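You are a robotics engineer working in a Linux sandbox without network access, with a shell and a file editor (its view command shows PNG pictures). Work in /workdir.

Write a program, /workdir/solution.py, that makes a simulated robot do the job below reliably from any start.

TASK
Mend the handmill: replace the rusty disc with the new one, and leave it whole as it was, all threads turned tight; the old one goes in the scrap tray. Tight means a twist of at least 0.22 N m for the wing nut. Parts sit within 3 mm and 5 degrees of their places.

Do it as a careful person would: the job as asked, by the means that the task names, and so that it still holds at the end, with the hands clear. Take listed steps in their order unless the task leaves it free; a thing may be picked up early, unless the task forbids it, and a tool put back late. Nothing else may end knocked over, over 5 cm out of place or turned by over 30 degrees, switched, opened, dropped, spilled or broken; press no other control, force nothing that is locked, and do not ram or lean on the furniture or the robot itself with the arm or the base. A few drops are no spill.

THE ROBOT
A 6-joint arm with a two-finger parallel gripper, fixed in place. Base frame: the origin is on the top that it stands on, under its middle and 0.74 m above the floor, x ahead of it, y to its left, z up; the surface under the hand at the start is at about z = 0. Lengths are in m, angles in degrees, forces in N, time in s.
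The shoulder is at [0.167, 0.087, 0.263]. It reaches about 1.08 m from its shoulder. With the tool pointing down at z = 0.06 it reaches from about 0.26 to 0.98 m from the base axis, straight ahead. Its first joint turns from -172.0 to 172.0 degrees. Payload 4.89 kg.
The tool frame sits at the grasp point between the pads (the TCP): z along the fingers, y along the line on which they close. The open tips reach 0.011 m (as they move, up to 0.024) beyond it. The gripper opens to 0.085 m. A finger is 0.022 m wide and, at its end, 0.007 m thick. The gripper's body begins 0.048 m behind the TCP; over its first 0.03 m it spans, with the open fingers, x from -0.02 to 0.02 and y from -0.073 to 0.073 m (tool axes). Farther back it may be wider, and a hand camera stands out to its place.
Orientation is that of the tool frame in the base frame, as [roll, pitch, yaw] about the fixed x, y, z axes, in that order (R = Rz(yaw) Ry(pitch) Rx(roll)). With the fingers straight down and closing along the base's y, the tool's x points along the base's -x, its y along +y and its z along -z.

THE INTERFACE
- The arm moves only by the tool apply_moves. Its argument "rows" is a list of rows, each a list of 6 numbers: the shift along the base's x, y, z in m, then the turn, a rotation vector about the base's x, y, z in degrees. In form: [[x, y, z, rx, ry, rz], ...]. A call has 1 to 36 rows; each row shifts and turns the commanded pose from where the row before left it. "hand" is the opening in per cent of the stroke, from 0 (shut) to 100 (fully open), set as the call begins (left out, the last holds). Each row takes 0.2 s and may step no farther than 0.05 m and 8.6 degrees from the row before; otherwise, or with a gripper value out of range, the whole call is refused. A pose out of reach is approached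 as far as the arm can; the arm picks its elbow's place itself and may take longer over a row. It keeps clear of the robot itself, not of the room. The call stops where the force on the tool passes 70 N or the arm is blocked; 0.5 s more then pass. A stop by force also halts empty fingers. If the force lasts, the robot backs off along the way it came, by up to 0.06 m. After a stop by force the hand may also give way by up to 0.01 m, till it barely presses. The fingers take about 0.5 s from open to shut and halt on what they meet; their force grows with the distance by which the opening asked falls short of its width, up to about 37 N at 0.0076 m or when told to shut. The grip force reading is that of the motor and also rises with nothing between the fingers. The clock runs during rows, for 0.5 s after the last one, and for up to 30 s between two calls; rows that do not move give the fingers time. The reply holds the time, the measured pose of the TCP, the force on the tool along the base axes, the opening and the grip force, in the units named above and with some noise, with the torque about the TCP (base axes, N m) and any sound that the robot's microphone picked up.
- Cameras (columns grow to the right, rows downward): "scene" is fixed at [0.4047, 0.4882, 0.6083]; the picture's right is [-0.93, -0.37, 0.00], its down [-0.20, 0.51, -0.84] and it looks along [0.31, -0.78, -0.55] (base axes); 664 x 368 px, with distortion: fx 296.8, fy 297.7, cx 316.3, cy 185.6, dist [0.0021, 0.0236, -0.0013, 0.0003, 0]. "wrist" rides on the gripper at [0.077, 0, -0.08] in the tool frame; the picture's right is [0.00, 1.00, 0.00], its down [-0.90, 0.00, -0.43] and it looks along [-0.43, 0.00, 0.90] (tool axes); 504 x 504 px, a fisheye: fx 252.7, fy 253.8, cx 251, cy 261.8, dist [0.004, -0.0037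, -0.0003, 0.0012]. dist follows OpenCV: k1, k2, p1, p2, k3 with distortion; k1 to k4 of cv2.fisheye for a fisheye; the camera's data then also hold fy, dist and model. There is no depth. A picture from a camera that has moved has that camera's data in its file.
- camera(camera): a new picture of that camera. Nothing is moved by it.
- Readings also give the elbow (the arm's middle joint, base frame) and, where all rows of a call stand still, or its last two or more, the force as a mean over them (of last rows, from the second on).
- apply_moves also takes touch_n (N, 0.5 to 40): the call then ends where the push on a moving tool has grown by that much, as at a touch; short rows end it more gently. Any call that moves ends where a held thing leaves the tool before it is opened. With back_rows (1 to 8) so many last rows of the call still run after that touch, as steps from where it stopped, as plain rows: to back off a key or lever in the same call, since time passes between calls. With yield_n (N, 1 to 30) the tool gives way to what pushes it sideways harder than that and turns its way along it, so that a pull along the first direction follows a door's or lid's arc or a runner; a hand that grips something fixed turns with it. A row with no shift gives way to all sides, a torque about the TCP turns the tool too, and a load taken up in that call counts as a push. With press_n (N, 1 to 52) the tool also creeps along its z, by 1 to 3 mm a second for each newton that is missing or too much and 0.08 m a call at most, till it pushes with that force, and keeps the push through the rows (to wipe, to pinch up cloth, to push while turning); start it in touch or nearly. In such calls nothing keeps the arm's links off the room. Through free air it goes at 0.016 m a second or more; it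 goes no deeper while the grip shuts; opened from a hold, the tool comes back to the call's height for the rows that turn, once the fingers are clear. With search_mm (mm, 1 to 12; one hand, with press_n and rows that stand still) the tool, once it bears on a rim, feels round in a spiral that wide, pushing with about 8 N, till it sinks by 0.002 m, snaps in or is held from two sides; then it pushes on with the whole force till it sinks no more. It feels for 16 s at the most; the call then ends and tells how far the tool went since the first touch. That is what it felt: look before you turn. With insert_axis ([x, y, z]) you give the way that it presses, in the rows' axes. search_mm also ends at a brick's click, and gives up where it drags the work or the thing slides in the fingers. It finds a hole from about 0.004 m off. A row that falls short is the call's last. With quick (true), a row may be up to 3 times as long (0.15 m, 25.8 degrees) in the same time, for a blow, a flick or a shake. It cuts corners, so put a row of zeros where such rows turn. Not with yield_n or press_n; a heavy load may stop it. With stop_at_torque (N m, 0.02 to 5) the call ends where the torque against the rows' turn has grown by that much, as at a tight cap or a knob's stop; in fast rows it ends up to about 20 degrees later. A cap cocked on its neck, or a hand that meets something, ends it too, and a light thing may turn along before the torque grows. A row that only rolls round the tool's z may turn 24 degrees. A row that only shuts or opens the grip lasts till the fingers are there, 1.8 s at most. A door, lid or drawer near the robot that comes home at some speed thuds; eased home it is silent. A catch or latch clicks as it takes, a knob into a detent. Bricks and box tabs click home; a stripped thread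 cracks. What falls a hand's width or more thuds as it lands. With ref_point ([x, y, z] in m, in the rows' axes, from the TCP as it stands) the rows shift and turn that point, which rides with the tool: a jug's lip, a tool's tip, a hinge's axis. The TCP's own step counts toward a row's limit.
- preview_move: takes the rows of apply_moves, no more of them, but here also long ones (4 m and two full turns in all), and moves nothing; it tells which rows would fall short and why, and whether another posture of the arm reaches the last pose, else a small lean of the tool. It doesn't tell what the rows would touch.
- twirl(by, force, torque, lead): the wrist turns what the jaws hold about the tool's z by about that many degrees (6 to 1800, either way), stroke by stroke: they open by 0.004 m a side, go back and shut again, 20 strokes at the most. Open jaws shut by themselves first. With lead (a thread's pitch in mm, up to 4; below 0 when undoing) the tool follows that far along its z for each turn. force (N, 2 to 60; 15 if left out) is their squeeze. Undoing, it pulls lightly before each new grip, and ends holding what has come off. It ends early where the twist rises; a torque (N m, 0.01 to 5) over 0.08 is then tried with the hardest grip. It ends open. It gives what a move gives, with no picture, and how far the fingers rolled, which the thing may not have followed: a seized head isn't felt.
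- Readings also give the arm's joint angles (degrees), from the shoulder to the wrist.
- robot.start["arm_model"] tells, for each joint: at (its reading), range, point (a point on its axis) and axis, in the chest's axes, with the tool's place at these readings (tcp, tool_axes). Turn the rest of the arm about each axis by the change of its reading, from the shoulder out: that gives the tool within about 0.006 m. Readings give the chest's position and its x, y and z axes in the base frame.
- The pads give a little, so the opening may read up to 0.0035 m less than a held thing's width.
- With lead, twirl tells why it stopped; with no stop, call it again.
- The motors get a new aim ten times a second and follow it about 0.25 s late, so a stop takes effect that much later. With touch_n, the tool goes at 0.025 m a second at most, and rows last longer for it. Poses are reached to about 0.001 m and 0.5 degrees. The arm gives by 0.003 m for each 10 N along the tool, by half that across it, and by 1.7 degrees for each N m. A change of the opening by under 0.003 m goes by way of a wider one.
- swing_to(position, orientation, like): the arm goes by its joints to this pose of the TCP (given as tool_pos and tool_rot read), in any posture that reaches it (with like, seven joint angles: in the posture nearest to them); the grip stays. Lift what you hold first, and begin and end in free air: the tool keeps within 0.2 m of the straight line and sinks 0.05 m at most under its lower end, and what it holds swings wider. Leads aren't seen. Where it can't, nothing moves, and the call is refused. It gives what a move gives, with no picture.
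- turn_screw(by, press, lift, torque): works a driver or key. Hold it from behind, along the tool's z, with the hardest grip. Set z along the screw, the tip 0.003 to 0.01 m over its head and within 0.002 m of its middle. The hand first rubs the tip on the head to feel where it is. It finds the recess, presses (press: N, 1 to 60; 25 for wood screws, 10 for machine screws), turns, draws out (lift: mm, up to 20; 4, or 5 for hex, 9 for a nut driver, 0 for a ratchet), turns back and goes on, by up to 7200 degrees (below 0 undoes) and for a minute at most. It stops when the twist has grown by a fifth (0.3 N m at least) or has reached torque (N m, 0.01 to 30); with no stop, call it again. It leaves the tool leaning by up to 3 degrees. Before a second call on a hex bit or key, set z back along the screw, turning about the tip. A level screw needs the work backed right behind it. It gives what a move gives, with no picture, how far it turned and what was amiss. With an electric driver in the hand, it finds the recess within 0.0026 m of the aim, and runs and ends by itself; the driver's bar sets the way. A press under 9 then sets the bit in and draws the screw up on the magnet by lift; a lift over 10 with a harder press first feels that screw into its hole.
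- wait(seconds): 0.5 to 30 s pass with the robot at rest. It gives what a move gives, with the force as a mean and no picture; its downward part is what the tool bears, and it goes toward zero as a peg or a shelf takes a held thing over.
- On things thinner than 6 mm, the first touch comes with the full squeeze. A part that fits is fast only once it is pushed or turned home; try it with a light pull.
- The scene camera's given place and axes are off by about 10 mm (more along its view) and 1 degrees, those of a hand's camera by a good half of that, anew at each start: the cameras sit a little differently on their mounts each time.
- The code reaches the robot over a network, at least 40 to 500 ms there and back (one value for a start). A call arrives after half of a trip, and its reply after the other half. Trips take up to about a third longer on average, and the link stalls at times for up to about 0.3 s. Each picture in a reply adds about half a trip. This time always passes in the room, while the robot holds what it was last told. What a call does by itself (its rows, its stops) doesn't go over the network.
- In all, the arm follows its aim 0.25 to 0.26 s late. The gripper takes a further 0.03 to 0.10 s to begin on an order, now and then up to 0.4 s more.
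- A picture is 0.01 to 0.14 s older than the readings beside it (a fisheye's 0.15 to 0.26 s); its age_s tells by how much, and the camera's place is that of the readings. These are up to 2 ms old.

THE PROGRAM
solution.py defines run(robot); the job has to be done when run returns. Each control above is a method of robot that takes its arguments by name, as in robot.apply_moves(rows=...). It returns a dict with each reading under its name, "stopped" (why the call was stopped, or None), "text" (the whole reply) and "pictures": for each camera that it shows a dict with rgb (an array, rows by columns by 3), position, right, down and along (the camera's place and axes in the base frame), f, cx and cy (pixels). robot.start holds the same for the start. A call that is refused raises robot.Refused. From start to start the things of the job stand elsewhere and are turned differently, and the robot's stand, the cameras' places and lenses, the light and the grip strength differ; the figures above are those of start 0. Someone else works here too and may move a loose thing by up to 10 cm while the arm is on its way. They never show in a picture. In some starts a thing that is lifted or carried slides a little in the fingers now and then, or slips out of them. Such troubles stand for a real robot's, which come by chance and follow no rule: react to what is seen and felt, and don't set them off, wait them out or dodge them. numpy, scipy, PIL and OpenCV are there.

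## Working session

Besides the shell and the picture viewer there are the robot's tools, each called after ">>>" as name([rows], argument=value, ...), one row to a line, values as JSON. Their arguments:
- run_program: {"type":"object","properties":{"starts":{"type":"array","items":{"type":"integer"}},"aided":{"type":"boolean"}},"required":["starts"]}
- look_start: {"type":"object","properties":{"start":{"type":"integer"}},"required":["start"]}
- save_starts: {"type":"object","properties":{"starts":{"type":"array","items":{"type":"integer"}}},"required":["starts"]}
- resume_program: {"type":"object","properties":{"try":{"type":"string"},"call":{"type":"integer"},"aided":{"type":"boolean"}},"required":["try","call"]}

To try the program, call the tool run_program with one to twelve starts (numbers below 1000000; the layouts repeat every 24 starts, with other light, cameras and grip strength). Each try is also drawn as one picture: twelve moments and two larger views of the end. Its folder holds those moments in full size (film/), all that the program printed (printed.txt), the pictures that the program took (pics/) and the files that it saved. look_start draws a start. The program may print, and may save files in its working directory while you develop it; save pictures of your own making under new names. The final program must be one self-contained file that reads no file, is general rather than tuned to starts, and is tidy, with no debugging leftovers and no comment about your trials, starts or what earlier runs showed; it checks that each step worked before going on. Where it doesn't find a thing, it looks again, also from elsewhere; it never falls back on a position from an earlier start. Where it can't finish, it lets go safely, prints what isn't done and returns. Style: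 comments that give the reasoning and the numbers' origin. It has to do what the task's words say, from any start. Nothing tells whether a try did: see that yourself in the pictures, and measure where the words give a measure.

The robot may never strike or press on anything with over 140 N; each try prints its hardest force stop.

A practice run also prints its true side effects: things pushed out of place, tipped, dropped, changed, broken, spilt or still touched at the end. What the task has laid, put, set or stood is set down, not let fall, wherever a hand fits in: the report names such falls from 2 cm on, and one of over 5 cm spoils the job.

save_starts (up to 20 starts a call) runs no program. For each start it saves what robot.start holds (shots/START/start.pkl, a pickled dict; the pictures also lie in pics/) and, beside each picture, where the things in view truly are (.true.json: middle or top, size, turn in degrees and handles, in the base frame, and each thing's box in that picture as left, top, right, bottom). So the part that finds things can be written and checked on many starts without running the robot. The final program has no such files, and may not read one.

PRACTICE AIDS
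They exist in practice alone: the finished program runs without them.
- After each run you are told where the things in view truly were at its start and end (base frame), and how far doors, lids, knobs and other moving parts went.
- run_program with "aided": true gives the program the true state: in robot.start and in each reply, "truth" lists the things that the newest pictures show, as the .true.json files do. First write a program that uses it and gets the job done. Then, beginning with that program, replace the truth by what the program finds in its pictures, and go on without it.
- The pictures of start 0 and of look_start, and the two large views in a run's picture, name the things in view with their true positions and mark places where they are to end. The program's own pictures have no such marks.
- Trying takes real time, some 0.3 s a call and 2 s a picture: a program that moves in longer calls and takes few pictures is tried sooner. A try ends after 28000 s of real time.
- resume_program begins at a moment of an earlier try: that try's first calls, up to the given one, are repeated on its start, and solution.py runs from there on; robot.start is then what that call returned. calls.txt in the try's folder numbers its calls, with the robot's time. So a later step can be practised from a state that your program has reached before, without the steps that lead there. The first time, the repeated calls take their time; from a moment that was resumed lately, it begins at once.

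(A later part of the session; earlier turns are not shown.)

View /workdir/dev/o.png

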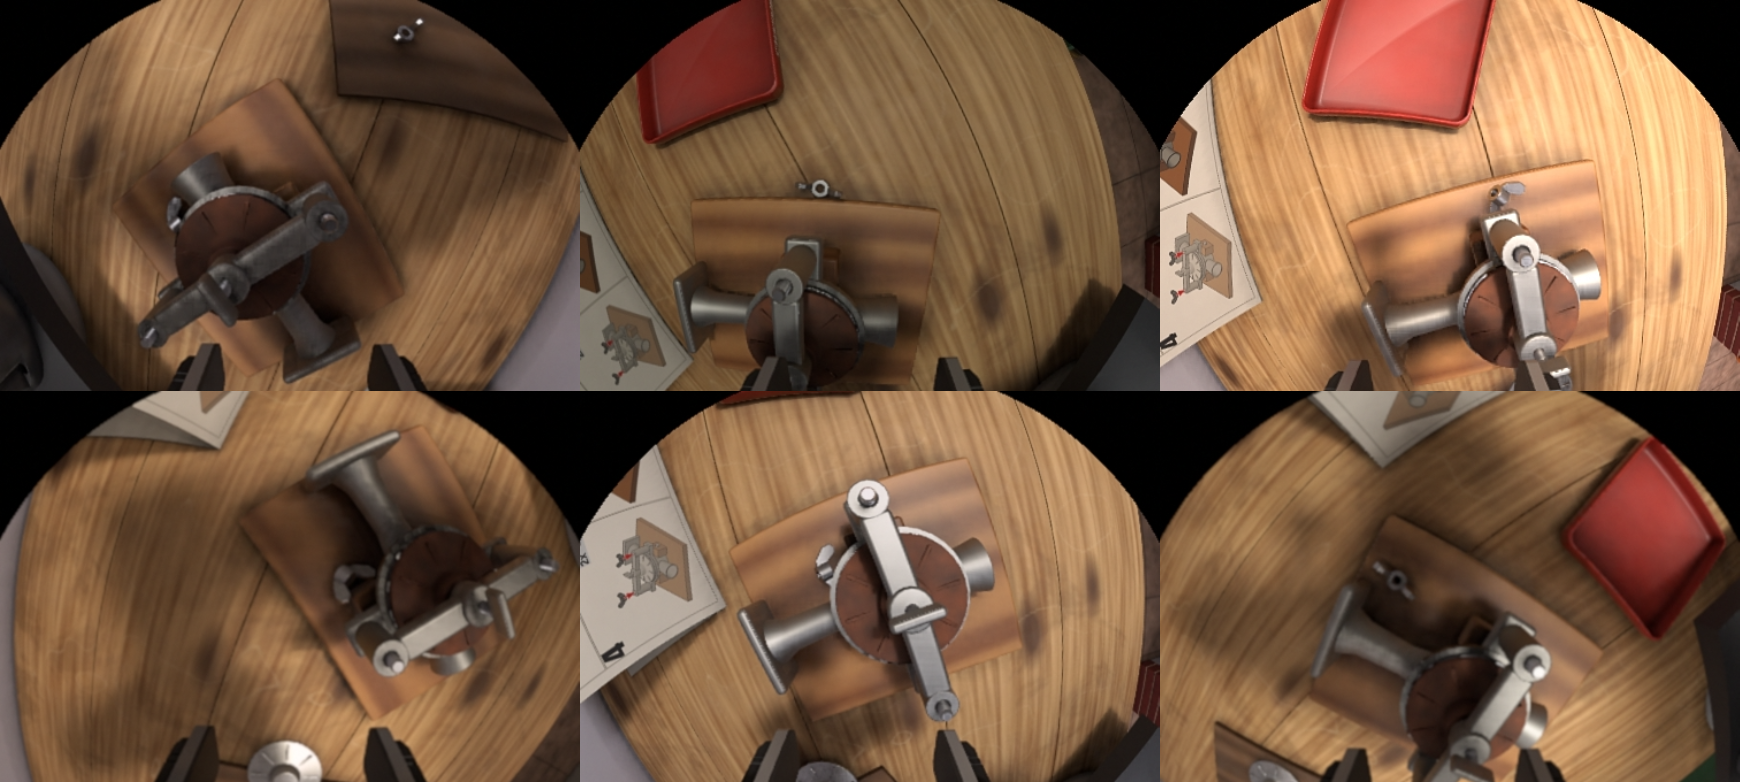

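```bash
cd /workdir/dev; ls; wc -l p1.py p2.py p3.py p4.py; cat mk.sh; cat p3.py
```

```text
L.py
bak
bak2
base.py
cal.py
cam.py
cases.py
d1.py
d2.py
d3.py
dbg.py
dbg_plain.py
drops.sh
e1.py
e2.py
e3.py
feas.py
final_037.py
final_038.py
final_042.py
final_048.py
final_050.py
final_052.py
fixes.pkl
flip_tail.py
lg.py
lg.sh
lint.py
m12024.png
maps.py
mk.sh
mont.py
nuts.py
nuts.sh
o.png
ov.py
p003.pkl
p005.pkl
p008.pkl
p009.pkl
p010.pkl
p1.py
p1_042.py
p1_052.py
p1_070.py
p1_old.py
p2.py
p2_070.py
p3.py
p3_052.py
p3_070.py
p3_old.py
p4.py
p4_052.py
p4_070.py
p4_old.py
post.py
raw.py
reg1.py
reg2.py
reg3.py
reg4.py
reg5.py
reg6.py
reg7.py
res.py
res.sh
res2.py
s1.pkl
s2.pkl
s3.pkl
s4.pkl
s5.pkl
s6.pkl
s7.pkl
s8.pkl
slice.py
sol.py
sub.py
sum.py
t1.py
t2.py
t3.py
t4.py
t5.py
t6.py
t7.py
t8.py
t9.py
tune.py
vis.py
  332 p1.py
  165 p2.py
  239 p3.py
  860 p4.py
 1596 total
cd /workdir/dev; cat p1.py p2.py p3.py p4.py > sol.py
if [ "$1" = final ]; then cp sol.py ../solution.py; else cat sol.py dbg.py > ../solution.py; fi
python3 -m pyflakes sol.py 2>/dev/null; python3 -c "import ast;ast.parse(open('/workdir/solution.py').read())"


# ---------------------------------------------------------------- the arm

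class Stuck(Exception):
    """The job cannot go on."""


class Slipped(Exception):
    """The held part has left the fingers."""


STILL = [0.0] * 6
DOWN = np.diag([1.0, -1.0, -1.0])
STROKE = 0.085         # of the gripper
UPPER_ARM, FOREARM = 0.425, 0.392  # these and the wrist's offsets are from the arm's model
WRIST_OFFSET = 0.1333  # the wrist runs this far beside the plane of the first joint
ROLL_LIMIT = 170       # the last joint ends at 175
SWING_LIMIT = -101     # some 5 degrees farther to the right the arm meets the robot's body
GIVE = 0.00015         # m for each N across the tool
ERECT = 160            # the tool's tilt is 180 straight down; under this the hand counts as leaning
CRUISE = 0.25          # at this height a held yoke clears the mill


def pointing_down(point, yaw):
    """The tool with its fingers straight down and its camera on the side of yaw."""
    return Pose(point, turn('z', yaw) @ DOWN)


def raised(pose, dz):
    return Pose(pose.t + dz * UP, pose.R)


def at_least(pose, z):
    return raised(pose, max(0, z - pose.t[2]))


def row(a, b):
    return np.r_[b.t - a.t, Rot.from_matrix(b.R @ a.R.T).as_rotvec(degrees=True)]


def roll_rows(angle, step=23):
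    """Rows that roll the downward tool clockwise, which is the way to tighten."""
    count = int(abs(angle) / step) + 1
    return [[0, 0, 0, 0, 0, -angle / count]] * count


def opening(gap):
    return float(np.clip(100 * gap / STROKE, 0, 100))


class Arm:
    """Moves are planned from the commanded pose, aim: each call lands some 0.5 mm off it, at random."""

    def __init__(self, robot):
        self.robot = robot
        self.axis = np.array(robot.start['arm_model']['point'][0][:2])
        self.width = None  # of what the fingers hold
        self.wary = 0.0    # added room for the elbow, once it has met something
        self.keep_to(grid(self.axis, 0.8, 0.005))
        self.read(robot.start)
        self.aim = self.tool

    def read(self, reply):
        self.tool = Pose(reply['tool_pos'], turn('xyz', reply['tool_rot']))
        self.joints, self.gap = reply['joint angles'], reply['finger_gap']
        self.force = np.array(reply.get('mean force', reply['force']))
        self.twist = reply['wrist_torque'][2]
        self.leant = 'leant on' in reply.get('text', '')

    def outward(self, point):
        return heading(bearing(point[:2] - self.axis))

    def swing(self, point):
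        """The first joint's angle with the tool straight over a point."""
        beside = np.arcsin(WRIST_OFFSET / np.maximum(apart(point, self.axis), WRIST_OFFSET))
        return bearing(point[..., :2] - self.axis) - np.degrees(beside)

    def roll(self, pose):
        """The last joint's angle at a pose of the tool."""
        return wrap(self.swing(pose.t) + 180 - pose.yaw)

    def wrist(self, pose):
        """The wrist at a tool pose, as balls of radius 0.045: the forearm's end, its middle, three caps."""
        middle = pose((0, 0, -0.242))
        left = heading(self.swing(middle) + 90)
        back = np.cross(left, pose.R[:, 2])
        offsets = np.array([(0.1, -0.08, 0), (0, 0, 0), (0.1, -0.16, 0), (0.16, 0, 0), (0, 0, -0.05)])
        return middle + offsets @ [back / np.linalg.norm(back), left, pose.R[:, 2]]

    def rolled(self, point, roll):
        return pointing_down(point, self.swing(point) + 180 - roll)

    def keep_to(self, points):
        """Have the hand swing only over these points, as far as they are in easy reach."""
        self.room = points[(apart(points, self.axis) < 0.8) & (self.swing(points) > SWING_LIMIT)][:, :2]

    def wide(self, pose, more=0.0):
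        """The nearest upright pose at which hand and elbow have room to swing.

        The nearer and higher the tool, the farther back the elbow stands. Swung to the right it is
        over the table; otherwise it is behind the foot, where a wall or a pier may be, and has to
        stay nearly over the shoulder.
        """
        back = np.interp(bearing(self.room - self.axis), (-15, 5), (0.11, 0.03))
        drop = np.sqrt(UPPER_ARM ** 2 - back ** 2) - pose.t[2] + 0.021  # from the elbow to the wrist
        ahead = np.sqrt(np.maximum(FOREARM ** 2 - drop ** 2, 0)) - back + 0.1
        least = np.maximum(np.hypot(ahead, WRIST_OFFSET), 0.3) + self.wary + more
        cost = apart(self.room, pose.t) + 10 * np.maximum(least - apart(self.room, self.axis), 0)
        point = pose.t if cost.min() < 0.004 else np.r_[self.room[cost.argmin()], pose.t[2]]
        return self.rolled(point, self.roll(pose))

    def between(self, a, b, step, angle):
        """Poses after a and up to b that go round the base and never wind the wrist past its end."""
        spin = self.swing(b.t) - self.swing(a.t) - self.roll(b) + self.roll(a)
        ends = np.array([[apart(p.t, self.axis), bearing(self.outward(p.t)), p.t[2], yaw,
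                          *Rot.from_matrix(pointing_down(p.t, p.yaw).R.T @ p.R).as_rotvec(degrees=True)]
                         for p, yaw in ((a, a.yaw), (b, a.yaw + spin))])
        change = ends[1] - ends[0]
        length = np.linalg.norm(change[:3] * [1, np.radians(ends[:, 0].max()), 1])
        count = int(np.ceil(max(length / step, (abs(spin) + np.linalg.norm(change[4:])) / angle) - 1e-6))
        return [pointing_down(np.r_[self.axis, z] + r * heading(side), yaw) * Pose(R=rotation(lean))
                for r, side, z, yaw, *lean in np.linspace(*ends, count + 1)[1:]]

    def path(self, way, step=0.04, angle=8.0, leaning=(0.01, 2.5)):
        """The rows that lead through some poses; slowly where the hand leans and the wrist stands out."""
        poses = [pose for a, b in zip([self.aim, *way], way)
                 for pose in self.between(a, b, *(leaning if min(a.tilt, b.tilt) < ERECT else (step, angle)))]
        return [row(a, b) for a, b in zip([self.aim, *poses], poses)]

    def route(self, goal, clear):
        """Waypoints up, across and down, or None if out of reach; clear gives a point's safe height."""
        ends, ways = [self.aim, goal], []
        if apart(self.aim.t, goal.t) < 0.15 and abs(self.roll(goal) - self.roll(self.aim)) < 50:
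            height = max(clear(p.t) for p in ends)
            ways.append([at_least(p, height) for p in ends] + [goal])
        low = [at_least(p, clear(p.t)) for p in ends]
        for more in (0, 0.04):
            a, b = (self.wide(at_least(p, CRUISE), more) for p in ends)
            across = [self.wide(p, more) for p in self.between(a, b, 0.2, 120)]
            ways.append([low[0], a, *across, low[1], goal])
        for way in ways:
            rows = np.array(self.path(way, 0.12, 25, (0.12, 25)) + [STILL])
            if 'would fall short' not in self.robot.preview_move(rows=rows.tolist()):
                return way
        return None

    def do(self, rows, **options):
        """Run rows. Returns why they were stopped, if they were."""
        for first in range(0, len(rows), 36):
            batch = np.array(rows[first:first + 36], float)
            reply = self.robot.apply_moves(rows=batch.tolist(), **options)
            self.read(reply)
            for step in batch:
                self.aim = Pose(self.aim.t + step[:3], rotation(step[3:]) @ self.aim.R)
            miss = abs(row(self.aim, self.tool))
            if reply['stopped'] or 'press_n' in options or miss[:3].max() > 0.008 or miss[3:].max() > 3:
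                self.aim = self.tool
            if self.width and self.gap < self.width - 0.004:
                self.width = None
                raise Slipped
            if reply['stopped']:
                return reply['stopped']
        return None

    def travel(self, goal, clear, tries=3, **options):
        """Go to a pose; tells whether the arm got there."""
        for _ in range(tries):
            way = self.route(goal, clear)
            if way is None:
                break
            step = 0.025 if self.width else 0.04  # what slips out of a slow hand is apt to land upright
            stopped = self.do(self.path(way, step) + [STILL], **options)
            if self.leant or stopped and 'held thing' not in stopped:  # never push on
                if self.tool.tilt < ERECT:  # a leaning hand brings the forearm low
                    self.shift(0.08 * UP, touch_n=15)
                    break
                self.wary += 0.03
                if self.wary > 0.1 or self.shift(0.03 * self.outward(self.tool.t), 0.01, touch_n=15):
                    raise Stuck('something is in the way of the arm')
            elif not stopped and np.linalg.norm(self.tool.t - goal.t) < 0.008:
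                self.aim = Pose(0.75 * self.aim.t + 0.25 * self.tool.t, self.aim.R)  # errors don't pile up
                return True
        return False

    def posed(self, joints):
        """The tool's pose at some joint angles, by the arm's model."""
        model, pose = self.robot.start['arm_model'], Pose(self.robot.start['chest position'])
        for angle, at, point, axis in zip(joints, model['at'], model['point'], model['axis']):
            spin = rotation((angle - at) * np.array(axis))
            pose = pose * Pose(point - spin @ point, spin)
        return pose * Pose(model['tcp'], np.transpose(model['tool_axes']))

    def unfold(self, point):
        """Flip a wrist that is folded back under the forearm, as the hand cannot get low like that.

        On the way the hand sticks out by 0.39 to the left of the arm, so this is done high over a
        free point. Short steps keep the elbow over the shoulder; one long swing would throw it back.
        """
        if self.joints[5] > 0:
            return
        folded = np.r_[max(bearing(point[:2] - self.axis) - 25, SWING_LIMIT), 5, 0, 80, self.joints[4:]]
        for joints in np.linspace(folded, np.r_[folded[:4], 85, 90, 0], 4):
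            goal = self.posed(joints)
            angles = Rot.from_matrix(goal.R).as_euler('xyz', degrees=True).tolist()
            reply = self.robot.swing_to(position=goal.t.tolist(), orientation=angles, like=joints.tolist())
            self.read(reply)
            self.aim = self.tool
            if reply['stopped']:
                raise Stuck('something is in the way of the arm')

    def shift(self, vector, step=0.02, still=0, **options):
        count = int(np.linalg.norm(vector) / step) + 1
        return self.do([[*(np.array(vector) / count), 0, 0, 0]] * count + [STILL] * still, **options)

    def feel_down(self, distance, force=3, step=0.004):
        """Go down till the tool touches; tells whether it did."""
        start = self.aim
        touched = bool(self.shift(-distance * UP, step, touch_n=force))
        if touched:
            self.aim = raised(start, self.tool.t[2] - start.t[2])
        return touched

    def weigh(self):
        self.do([STILL] * 3)
        return self.force

    def open(self, gap, rows=()):
        self.width = None
        self.do([STILL] * (3 if len(rows) else 1) + list(rows), hand=opening(gap))

    def grip(self, width):
        """Close with the full squeeze on a known width, or on any if that is 0; tells whether it is there."""
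        self.do([STILL] * 3, hand=opening(width - 0.012))
        if self.gap > width + 0.003:  # the fingers may be slow to start
            self.do([STILL] * 2)
        there = abs(self.gap - width) < 0.003 if width else self.gap > 0.003
        self.width = (width or 0.006) if there else None
        return there
```

```bash
cd /workdir/dev; sed -n 1,420p p4.py
```

```text
# ---------------------------------------------------------------- the job

TRIES = 6
PITCH = 0.00125   # M8
NUT_FREE = 0.136  # height of a nut's foot where its thread begins, 6.4 turns over its seat
TIGHT = 0.5       # N m: the 0.22 asked for, with ample room for the noise of the reading
FORK = 0.022      # at this gap the nut's hub is free and the fingers' edges bear on its wings,
FORK_LAG = 37     # which then trail the tool by so many degrees;
FORK_LEAD = 15    # the fingers are put in so far round toward that
HOME = 0.004      # a part in the hand that rests less high over its seat than this is in
NUT_REACH = 0.24  # nearer to the base axis the hand cannot roll freely over a nut
LEANS = (-30, 60)  # how far the hand can lean at the table, with its camera below and above
MILL_CUES = [(steel, WHOLE_MILL), (rust, [(DISC, DISC_SEAT)])]
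TRAY_CUES = [(red, [(TRAY, Pose())])]


@dataclass(eq=False)
class Part:
    """A loose part: how it looks, how it is held and where it was last seen."""
    name: str
    solids: list
    colour: callable
    height: float
    widths: tuple        # between the fingers as they close along its x, which is usual, and its y
    hold: float          # of the tool point over its foot: the tips just clear what is below
    perch: float = 0.0   # the height at which it would lodge if it fell on the mill
    period: int = 180    # the turn after which it looks the same
    cell: float = 0.002  # of the plan on which it is looked for
    rests: tuple = (Pose(),)  # the ways in which it can lie, the best first
    handle: float = 0.0  # the height of its wings or knob
    sway: float = 0.0    # the tilt from which it rocks back upright: two thirds of that which topples it
    seat: Pose = None    # its pose in the mill's frame, while it is on the mill
    pose: Pose = None    # its pose in the room otherwise
    leads: tuple = ()    # more places to look, after it has slipped

    @property
    def width(self):
        return self.widths[0]

    def corners(self, pose):
        return pose(np.vstack([solid.corners for solid in self.solids]))

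    def foot(self, pose):
        """The height of its lowest point."""
        return self.corners(pose)[:, 2].min()

    def spot(self, views, rest, centre, half, count):
        """Guesses at its pose, with their scores; a wide search is coarser."""
        yaws = range(0, 180, 6) if self.period == 180 else (0,)
        cell = self.cell * (0.8 + 1.6 * half)
        found = spot(views, [(self.colour, [(self.solids, rest)])], centre, half, cell, yaws, count)
        return [(score, pose * rest) for score, pose in found if score > 0.3]

    def grip(self, yaw=0, lean=0):
        """A tool pose, in the part's frame, in which it can be held; a leaning one reaches nearer."""
        upright = pointing_down((self.hold + 0.0025 * (lean != 0)) * UP, 90 + yaw)
        return upright * Pose((0, 0, 0.015)) * Pose(R=turn('y', lean)) * Pose((0, 0, -0.015))

    def grips(self, pose):
        """The tool poses in which it can be gripped as it lies, each with the width to expect."""
        if pose.tilt < 45:
            return {pose * self.grip(yaw, lean): self.widths[yaw // 90 % 2]
                    for yaw in range(0, 360, min(self.period, 90)) for lean in (0, -15, 15)}
        return {pinch(pose(self.handle * UP), pose.yaw + side, lean, self.width): self.width
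                for side in (-90, 90) for lean in range(LEANS[0], LEANS[1] + 1, 15)}

    def snatches(self, pose):
        """Ways to get any hold of a small part, from whatever side has room, each with its breadth there."""
        middle, ways = pose(self.height / 2 * UP), {}
        for yaw in pose.yaw + np.arange(0, 360, 30):
            breadth = 2 * abs((self.corners(pose) - middle) @ heading(yaw + 90)).max()
            ways.update({pinch(middle, yaw, lean, breadth): breadth for lean in range(LEANS[0], 46, 15)})
        return ways

    def rest(self, held):
        """The best way to set it down out of a grip, and a cost for its tilt and the hand's lean then."""
        def strain(rest):
            x, y, z = (rest.R @ held.R.T)[2]
            lean, sideways = np.degrees([np.arctan2(x, -z), np.arcsin(np.clip(y, -1, 1))])
            excess = max(LEANS[0] - 4 - lean, lean - LEANS[1] - 4, abs(sideways) - 16, 0)
            return rest.tilt / 120 + (lean / 100) ** 2 + excess

        sways = [Pose(R=turn('x', self.sway * share)) for share in (-0.5, 0.5, -1, 1)]
        rest = min([*self.rests, *sways], key=strain)
        return rest, strain(rest)


def pinch(point, yaw, lean, gap):
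    """A leaning tool with a point just over the table in the lowest corner of its pads, 4 mm from the edges."""
    corner = Pose((0.007 * np.sign(lean), 0, 0.004 - fingertips(gap)))
    return pointing_down(point, yaw) * Pose(R=turn('y', lean)) * corner


def tipped(tilt, middle, height):
    """A part tipped over about its x, so that a middle point of its axis is at this height."""
    return Pose(height * UP, turn('x', tilt)) * Pose(-middle * UP)


def wing_nut(seat):
    """It lies on its foot, on its hub's side, on its wings' tips, or on hub and wings at once."""
    ways = (0, 0.012), (-90, 0.0075), (90, 0.0075), (180, 0.012), (-113, 0.007), (113, 0.007)
    return Part('wing nut', NUT, steel, height=0.024, widths=(0.042, 0.015), hold=0.0255, cell=0.0012,
                rests=tuple(tipped(tilt, 0.012, z) for tilt, z in ways), handle=0.018, sway=24, seat=seat)


def yoke(seat):
    return Part('yoke', YOKE, steel, height=0.078, widths=(0.008, 0.028), hold=0.085, perch=0.078, sway=10,
                rests=(Pose(), tipped(-87, 0.039, 0.013), tipped(87, 0.039, 0.013)), handle=0.067, seat=seat)


def disc(name, colour, seat):
    return Part(name, DISC, colour, height=0.026, widths=(0.032, 0.032), hold=0.034, perch=0.093,
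                period=45, seat=seat)


class Job:
    def __init__(self, robot):
        self.robot, self.arm = robot, Arm(robot)
        self.fix = np.zeros(6)
        self.mill = self.tray = None
        self.nuts, self.yoke = [wing_nut(seat) for seat in NUT_SEATS], yoke(YOKE_SEAT)
        self.old, self.new = disc('rusty disc', rust, DISC_SEAT), disc('new disc', steel, None)
        self.parts = [self.new, self.old, self.yoke, *self.nuts]
        self.in_work = None
        self.misses = []          # the tool poses that have led nowhere
        self.held = Pose()        # the held part's pose in the tool's frame
        self.drawn = np.zeros(3)  # how far the mill was drawn from its place

    # ---- getting about

    def clear(self, point):
        """The tool's safe height: over the mill's 0.152, else over the parked yoke's 0.088."""
        hang = max(0.025, np.linalg.norm(self.held.t) if self.arm.width else 0)
        way = [point, self.arm.wide(Pose(np.r_[point[:2], CRUISE])).t]
        return hang + (0.1 if self.mill and apart(way, self.mill.t).min() > 0.21 else 0.17)

    def go(self, pose, **options):
        if not self.arm.travel(pose, self.clear, **options):
            raise Stuck('the arm cannot get to where it has to go')

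    def read_map(self, values, points):
        cells = (np.atleast_2d(points)[:, 1::-1] - self.map[0, 0, 1::-1]) / 0.005
        return ndimage.map_coordinates(values, cells.T, order=0)

    def room_at(self, points):
        """How far some points are from the nearest thing that stands tall."""
        return self.read_map(self.clearance, points)

    def awkward(self, pose):
        """A cost for a tool pose: too near something tall or the wrist's end, leaning, far to roll."""
        hand = pose([(0.11, 0, -0.08), (0, -0.075, -0.06), (0, 0.075, -0.06), (-0.05, 0, -0.08)])
        cost = np.maximum(0.05 - self.room_at(hand), 0).sum()
        if pose.tilt < ERECT:  # the wrist feels nothing, so it must clear walls, mill and parked yoke
            wrist = self.arm.wrist(pose)
            room = self.room_at(wrist).min()
            least = np.where(apart(wrist, self.mill.t) < 0.16, 0.21, 0.11)
            if not self.yoke.seat and self.in_work is not self.yoke:
                least[apart(wrist, self.yoke.pose.t) < 0.14] += 0.035
            if room < 0.07 or (wrist[:, 2] < least).any():
                return np.inf
            cost += 2 * max(0.12 - room, 0) + 2 * max(0.26 - wrist[0, 2], 0)
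        cost += np.maximum(0.13 - apart(hand, self.mill.t), 0)[hand[:, 2] < 0.17].sum()
        cost += max(0.19 - apart(hand[0], self.arm.axis), 0) + 0.005 * (180 - pose.tilt)
        roll = self.arm.roll(pose)
        return cost + (abs(roll) > ROLL_LIMIT) + 2e-5 * abs(roll - self.arm.roll(self.arm.aim))

    def heights(self, part):
        """The heights on the map of all but this part."""
        scene = self.surroundings(part) + [(PLINTH, self.mill), (RIM, self.tray)]
        tops = relief(scene, self.map.mean((0, 1)), 0.7, 0.005)[0]
        return np.maximum.reduce([tops, self.floor, 0.2 * (self.clearance == 0)])

    def obstacles(self, part, foot):
        """The heights of what stands higher than a part's foot, with 5 mm to spare all round."""
        tops = ndimage.maximum_filter(self.heights(part), 3)
        return np.where(tops > foot + 0.005, tops, -1)

    def crowding(self, tops, pose, width):
        """A cost for a tool pose, open round a width: 0, or over 1 if the hand stands in an obstacle."""
        points = pose(hand_points(round(width + 0.018, 3)))
        depth = (self.read_map(tops, points) - points[:, 2]).max()
        return 1 + 10 * depth if depth > 0 else 0

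    def tried(self, pose):
        """A cost for a tool pose that has led nowhere before."""
        return 0.2 * sum(apart(pose.t, miss.t) < 0.01 and np.trace(pose.R.T @ miss.R) > 2.97  # within 10 degrees
                         for miss in self.misses)

    def best(self, poses, extra=lambda pose: 0):
        """The least awkward of some tool poses that the arm can safely reach."""
        costs = {pose: self.awkward(pose) + extra(pose) for pose in poses}
        for pose in sorted(costs, key=costs.get):
            allowed = costs[pose] < np.inf and abs(self.arm.roll(pose)) < ROLL_LIMIT + 3
            if allowed and self.arm.route(pose, self.clear):
                return pose
        raise Stuck('a place is out of reach')

    # ---- looking

    def picture(self):
        view = View(self.robot.camera(camera='wrist')['pictures']['wrist'], self.fix)
        view.hand = [(fingers(self.arm.gap), self.arm.tool)]
        return view

    def lookout(self, pose):
        return self.arm.wide(at_least(pose, self.clear(pose.t)))

    def look_from(self, pose):
        self.arm.travel(self.lookout(pose), self.clear, 1)  # a picture from short of there is of use too
        return self.picture()

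    def look_round(self, centre, height, rolls=(-130, -45, 45, 130)):
        """Pictures to all sides from over a place."""
        self.arm.unfold(centre)
        point = self.arm.wide(Pose(np.r_[centre[:2], height])).t
        rolls = sorted(rolls, reverse=bool(self.arm.roll(self.arm.aim) > 0))
        return [self.look_from(self.arm.rolled(point, roll)) for roll in rolls]

    def look_at(self, target, height, sides=(-0.04, 0.04)):
        """Pictures from either side of a target, with the camera as nearly over it as may be."""
        def cost(pose):
            return self.awkward(pose) + max(abs(pose.inv()(target)[0] - 0.065) - 0.025, 0)

        above = [self.arm.rolled(np.r_[target[:2], height], roll) for roll in range(-150, 151, 30)]
        options = [[self.lookout(pose * Pose((-0.06, side, 0))) for side in sides] for pose in above]
        poses = min(options, key=lambda poses: max(map(cost, poses)))
        poses.sort(key=lambda pose: apart(pose.t, self.arm.aim.t))
        return [self.look_from(pose) for pose in poses]

    def assembly(self, without=None):
        """The mill with what is on it now, in its own frame."""
        return [(BODY, Pose())] + [(DULL_DISC if part is self.old else part.solids, part.seat)
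                                   for part in self.parts if part.seat and part is not without]

    def lying_about(self, but):
        return [part for part in self.parts if part.pose and not part.seat and part is not but]

    def surroundings(self, part):
        """What may hide a part or stand behind it."""
        loose = [(other.solids, other.pose) for other in self.lying_about(part) if other is not self.old]
        return loose + [(solids, self.mill * seat) for solids, seat in self.assembly(part)]

    def find_mill(self):
        """The mill is steel around a patch of rust. Any one picture may show it, to about 3 cm."""
        views = [View(picture) for picture in self.robot.start['pictures'].values()]
        for centre in (self.arm.tool.t, (0.42, 0), (0.35, 0.25), (0.35, -0.25), None):
            score, pose = likeliest(spot([view], MILL_CUES, (0.35, 0, 0), 0.6, 0.006, range(0, 360, 10))[0]
                                    for view in views)
            if score > 0.32:  # the mill scores about 0.5, anything else in the room about 0.2
                return pose
            if centre is not None:
                views = self.look_round(centre, 0.36)
        raise Stuck('the mill is nowhere to be seen')

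    def survey(self):
        """Calibrate the wrist camera and find the mill, the new disc, the tray and free places."""
        self.arm.open(STROKE)
        centre = self.find_mill().t
        views = self.look_round(centre, 0.33)
        self.mill = spot(views, MILL_CUES, centre, 0.15, 0.004, range(0, 360, 6))[0][1]
        # Views from other places and heights pin down what rolling alone leaves open.
        for x, height, rolls in ((0.12, 0.3, (-100, 100)), (-0.2, 0.27, (-120, 0, 120))):
            views += self.look_round(self.mill((x, -0.03, 0)), height, rolls)
        self.fix, support = calibrate(views, self.mill.t)
        if support < 60:
            raise Stuck('the pictures share too little of the table to calibrate the camera')
        self.tray = spot(views, TRAY_CUES, self.mill.t, 0.6, 0.005, range(0, 180, 10))[0][1]
        self.map_table(views)
        self.new.pose = spot(views, [(steel, [(DISC, Pose())])], self.mill.t + 0.005 * UP, 0.6, 0.004)[0][1]

    def map_table(self, views):
        """Map the level places, on the parts board and the bare table, and what stands tall."""
        self.map = grid(self.mill.t, 0.7, 0.005)
        bare = ndimage.binary_closing(plan(views, table_wood, self.map) > 0.1, iterations=3)
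        score, board = spot(views, [(board_wood, [(BOARD, Pose())])], self.mill((-0.4, 0, 0)),
                            0.3, 0.006, range(0, 180, 4))[0]
        on_board = (abs(board.inv()(self.map)[..., :2]) < (0.125, 0.145)).all(2) & (score > 0.55)
        self.floor = 0.01 * on_board
        self.flat = 0.005 * np.maximum(*map(ndimage.distance_transform_edt, (bare & ~on_board, on_board)))
        # All that is not known to be table, such as walls and the leaflet, counts as tall.
        known = bare | on_board
        for centre, radius in ((self.mill.t, 0.15), (self.tray.t, 0.115), (self.arm.axis, 0.27)):
            known |= apart(self.map, centre) < radius
        known = ndimage.binary_fill_holes(ndimage.binary_closing(known, iterations=8))
        self.clearance = 0.005 * ndimage.distance_transform_edt(known)
        self.arm.keep_to(self.map[self.clearance > 0.13])  # the camera stands out by 0.11

    def locate_mill(self):
        """The mill stands loose, so it is measured again before each piece of work on it."""
        parts, play = self.assembly(), (5, 5, 0, 0, 0, 3)
        for height in (0.22, 0.26, 0.3):
            views = self.look_at(self.mill.t + 0.1 * UP, height)
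            share, pose = fit(views, parts, self.mill, play)
            if share < 0.5:
                yaws = self.mill.yaw + np.arange(-45, 46, 3)
                guess = spot(views, [(steel, parts)], self.mill.t, 0.13, 0.003, yaws)[0][1]
                share, pose = likeliest([(share, pose), fit(views, parts, guess, play)])
            if share > 0.35:  # a false match has under 0.2
                moved, self.mill = apart(pose.t, self.mill.t), pose
                if moved < 0.03:
                    return views
        raise Stuck('the mill cannot be made out')

    def locate_tray(self):
        for height in (CRUISE, 0.3, None):
            views = self.look_at(self.tray.t, height, (0,)) if height else self.look_round(self.mill.t, 0.36)
            score, pose = spot(views, TRAY_CUES, self.tray.t, 0.2, 0.003, range(0, 180, 5))[0]
            if score > 0.5:
                moved, self.tray = apart(pose.t, self.tray.t), pose
                if moved < 0.04:
                    return
        raise Stuck('the scrap tray cannot be found')

    def make_out(self, part, views, guess):
        """Refine a guess at a part. Rust shows no sharp outline, so it is matched by area."""
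        if part is self.old:
            return likeliest(spot(views, [(rust, [(DISC, Pose())])], guess.t + dz * UP, 0.012, 0.001)[0]
                             for dz in (-0.005, 0, 0.005, 0.01, 0.015))
        model, others = [(part.solids, Pose())], self.surroundings(part)
        lean = 8 if part is self.new or guess.tilt > 45 else 2
        share, pose = fit(views, model, guess, (4, 4, 6, lean, lean, 6), others)
        flat = Pose(pose.t, turn('z', pose.yaw - guess.yaw) @ guess.R)
        if np.linalg.norm(row(flat, pose)[3:]) < 5:  # within the error of the fit, so it lies flat
            share, pose = fit(views, model, flat, (2, 2, 3, 0, 0, 3), others, reaches=(3, 2))
        return share, along_ribs(views, pose) if part is self.new else pose

    def overlook_mill(self, views):
        """So much steel would outshine any part beside it."""
        for view in views:
            view.blank([(solids, self.mill * seat) for solids, seat in self.assembly()])

    def identify(self, part, views, lead):
        """The pose of a part near a lead, whichever way it lies, or None."""
        heights = [lead.t[2]]
        if part in self.nuts or lead.t[2] < 0.05:  # on the table, or else on the mill's plinth
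            heights = [0.005, 0.02] if part in self.nuts and apart(lead.t, self.mill.t) < 0.25 else [0.005]
            self.overlook_mill(views)
        guesses = (pose for rest in part.rests for z in heights
                   for _, pose in part.spot(views, rest, np.r_[lead.t[:2], z], 0.13, 3))
        found, least = None, 0.45 if part in self.nuts else 0.55  # false matches stay under 0.3 and 0.4
        for guess in itertools.chain(guesses, [lead]):  # the outline shows even where gloss hides the colour
            share, pose = self.make_out(part, views, guess) if self.plausible(part, guess) else (0, None)
            if share > least and self.plausible(part, pose):
                found, least = raised(pose, max(self.sunk(part, pose), 0)), share
            if least > 0.7:
                break
        return found

    def locate(self, part):
        """Find a loose part: where it was, else nearby, else by looking round from higher up."""
        leads, part.leads = [*part.leads, part.pose], ()
        centres = [part.pose.t, self.mill.t]
        for _ in range(2 * TRIES):
            if not leads and centres:
                views, below = self.look_round(centres.pop(0), 0.3), np.r_[self.arm.tool.t[:2], 0.005]
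                self.overlook_mill(views)
                finds = [find for rest in part.rests for find in part.spot(views, rest, below, 0.45, 8)]
                for _, pose in sorted(finds, key=lambda find: -find[0]):
                    fresh = all(apart(pose.t, lead.t) > 0.06 for lead in leads)
                    if len(leads) < 4 and fresh and self.plausible(part, pose):
                        leads.append(pose)
            if leads:
                lead = leads.pop(0)
                pose = self.identify(part, self.look_at(lead.t, self.clear(lead.t) + part.hold / 4), lead)
                if pose and apart(pose.t, lead.t) < 0.03:  # half a turn doesn't show, so keep track of it
                    part.pose = pose * spun(180 * (pose.R[:, 0] @ part.pose.R[:, 0] < 0))
                    return
                if pose:  # it has moved: look again from over it
                    leads.insert(0, pose)
        raise Stuck(f'the {part.name} cannot be found')

    def plausible(self, part, pose):
        """Whether a find is on the table, in reach, resting on something and not a part that looks alike."""
        twins = [other for other in self.lying_about(part) if other.name == part.name]
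        return (self.room_at(pose.t)[0] > 0.005 and 0.17 < apart(pose.t, self.arm.axis) < 0.9
                and abs(self.sunk(part, pose)) < 0.012
                and all(apart(pose.t, twin.pose.t) > 0.025 for twin in twins))

    def sunk(self, part, pose):
        """How far a nut would be under what it lies on; the bigger parts may lean or lodge on something."""
        if part not in self.nuts:
            return 0
        return self.read_map(self.heights(part), pose(part.height / 2 * UP))[0] - part.foot(pose)

    # ---- picking up and setting down

    def drawback(self, part, pose, tops, goal, width):
        """A cost for gripping a part that is at pose, with the tool at goal."""
        cost = self.crowding(tops, goal, width)
        if not part.seat and (part in self.nuts or pose.tilt > 45):  # the fingers must get right down
            if cost:
                return np.inf
            cost = 2 * max(0.33 - apart(goal((0, 0, -0.242)), self.arm.axis), 0)  # it keeps the elbow forward
        if part is self.yoke:
            cost += min(self.awkward(self.mill * YOKE_SEAT * pose.inv() * goal), 0.2)
        unusual = width != part.width  # only serves to get a part out of a tight place
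        return cost + 0.15 * unusual + part.rest(goal.inv() * pose)[1] + self.tried(goal)

    def close_on(self, part, pose):
        """Grip a part that is at pose; tells whether the fingers have it."""
        arm, known, tops = self.arm, part.grips(pose), self.obstacles(part, part.foot(pose))
        widths = {**known, **part.snatches(pose)} if part in self.nuts else known
        try:
            goal = self.best(widths, lambda goal: self.drawback(part, pose, tops, goal, widths[goal]))
        except Stuck:
            return False
        over = raised(goal, 0.03)
        if not part.seat and apart(goal.t, self.mill.t) < 0.2:  # beside the mill, feel all the way
            over = at_least(over, self.clear(over.t))
        # Beside a toppled part the table is felt for, as the pictures give heights only to some 5 mm.
        depth = over.t[2] - goal.t[2] + 0.009 * (pose.tilt > 45)
        if arm.travel(over, self.clear, hand=opening(widths[goal] + 0.018)) and arm.feel_down(depth, 5, 0.005):
            arm.shift(0.002 * UP)
        if arm.tool.t[2] > goal.t[2] + 0.014 or not arm.grip(known.get(goal, 0)):
            self.misses.append(goal)
            self.let_go(widths[goal])
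            return False
        # As they close, the fingers centre the part and square it.
```

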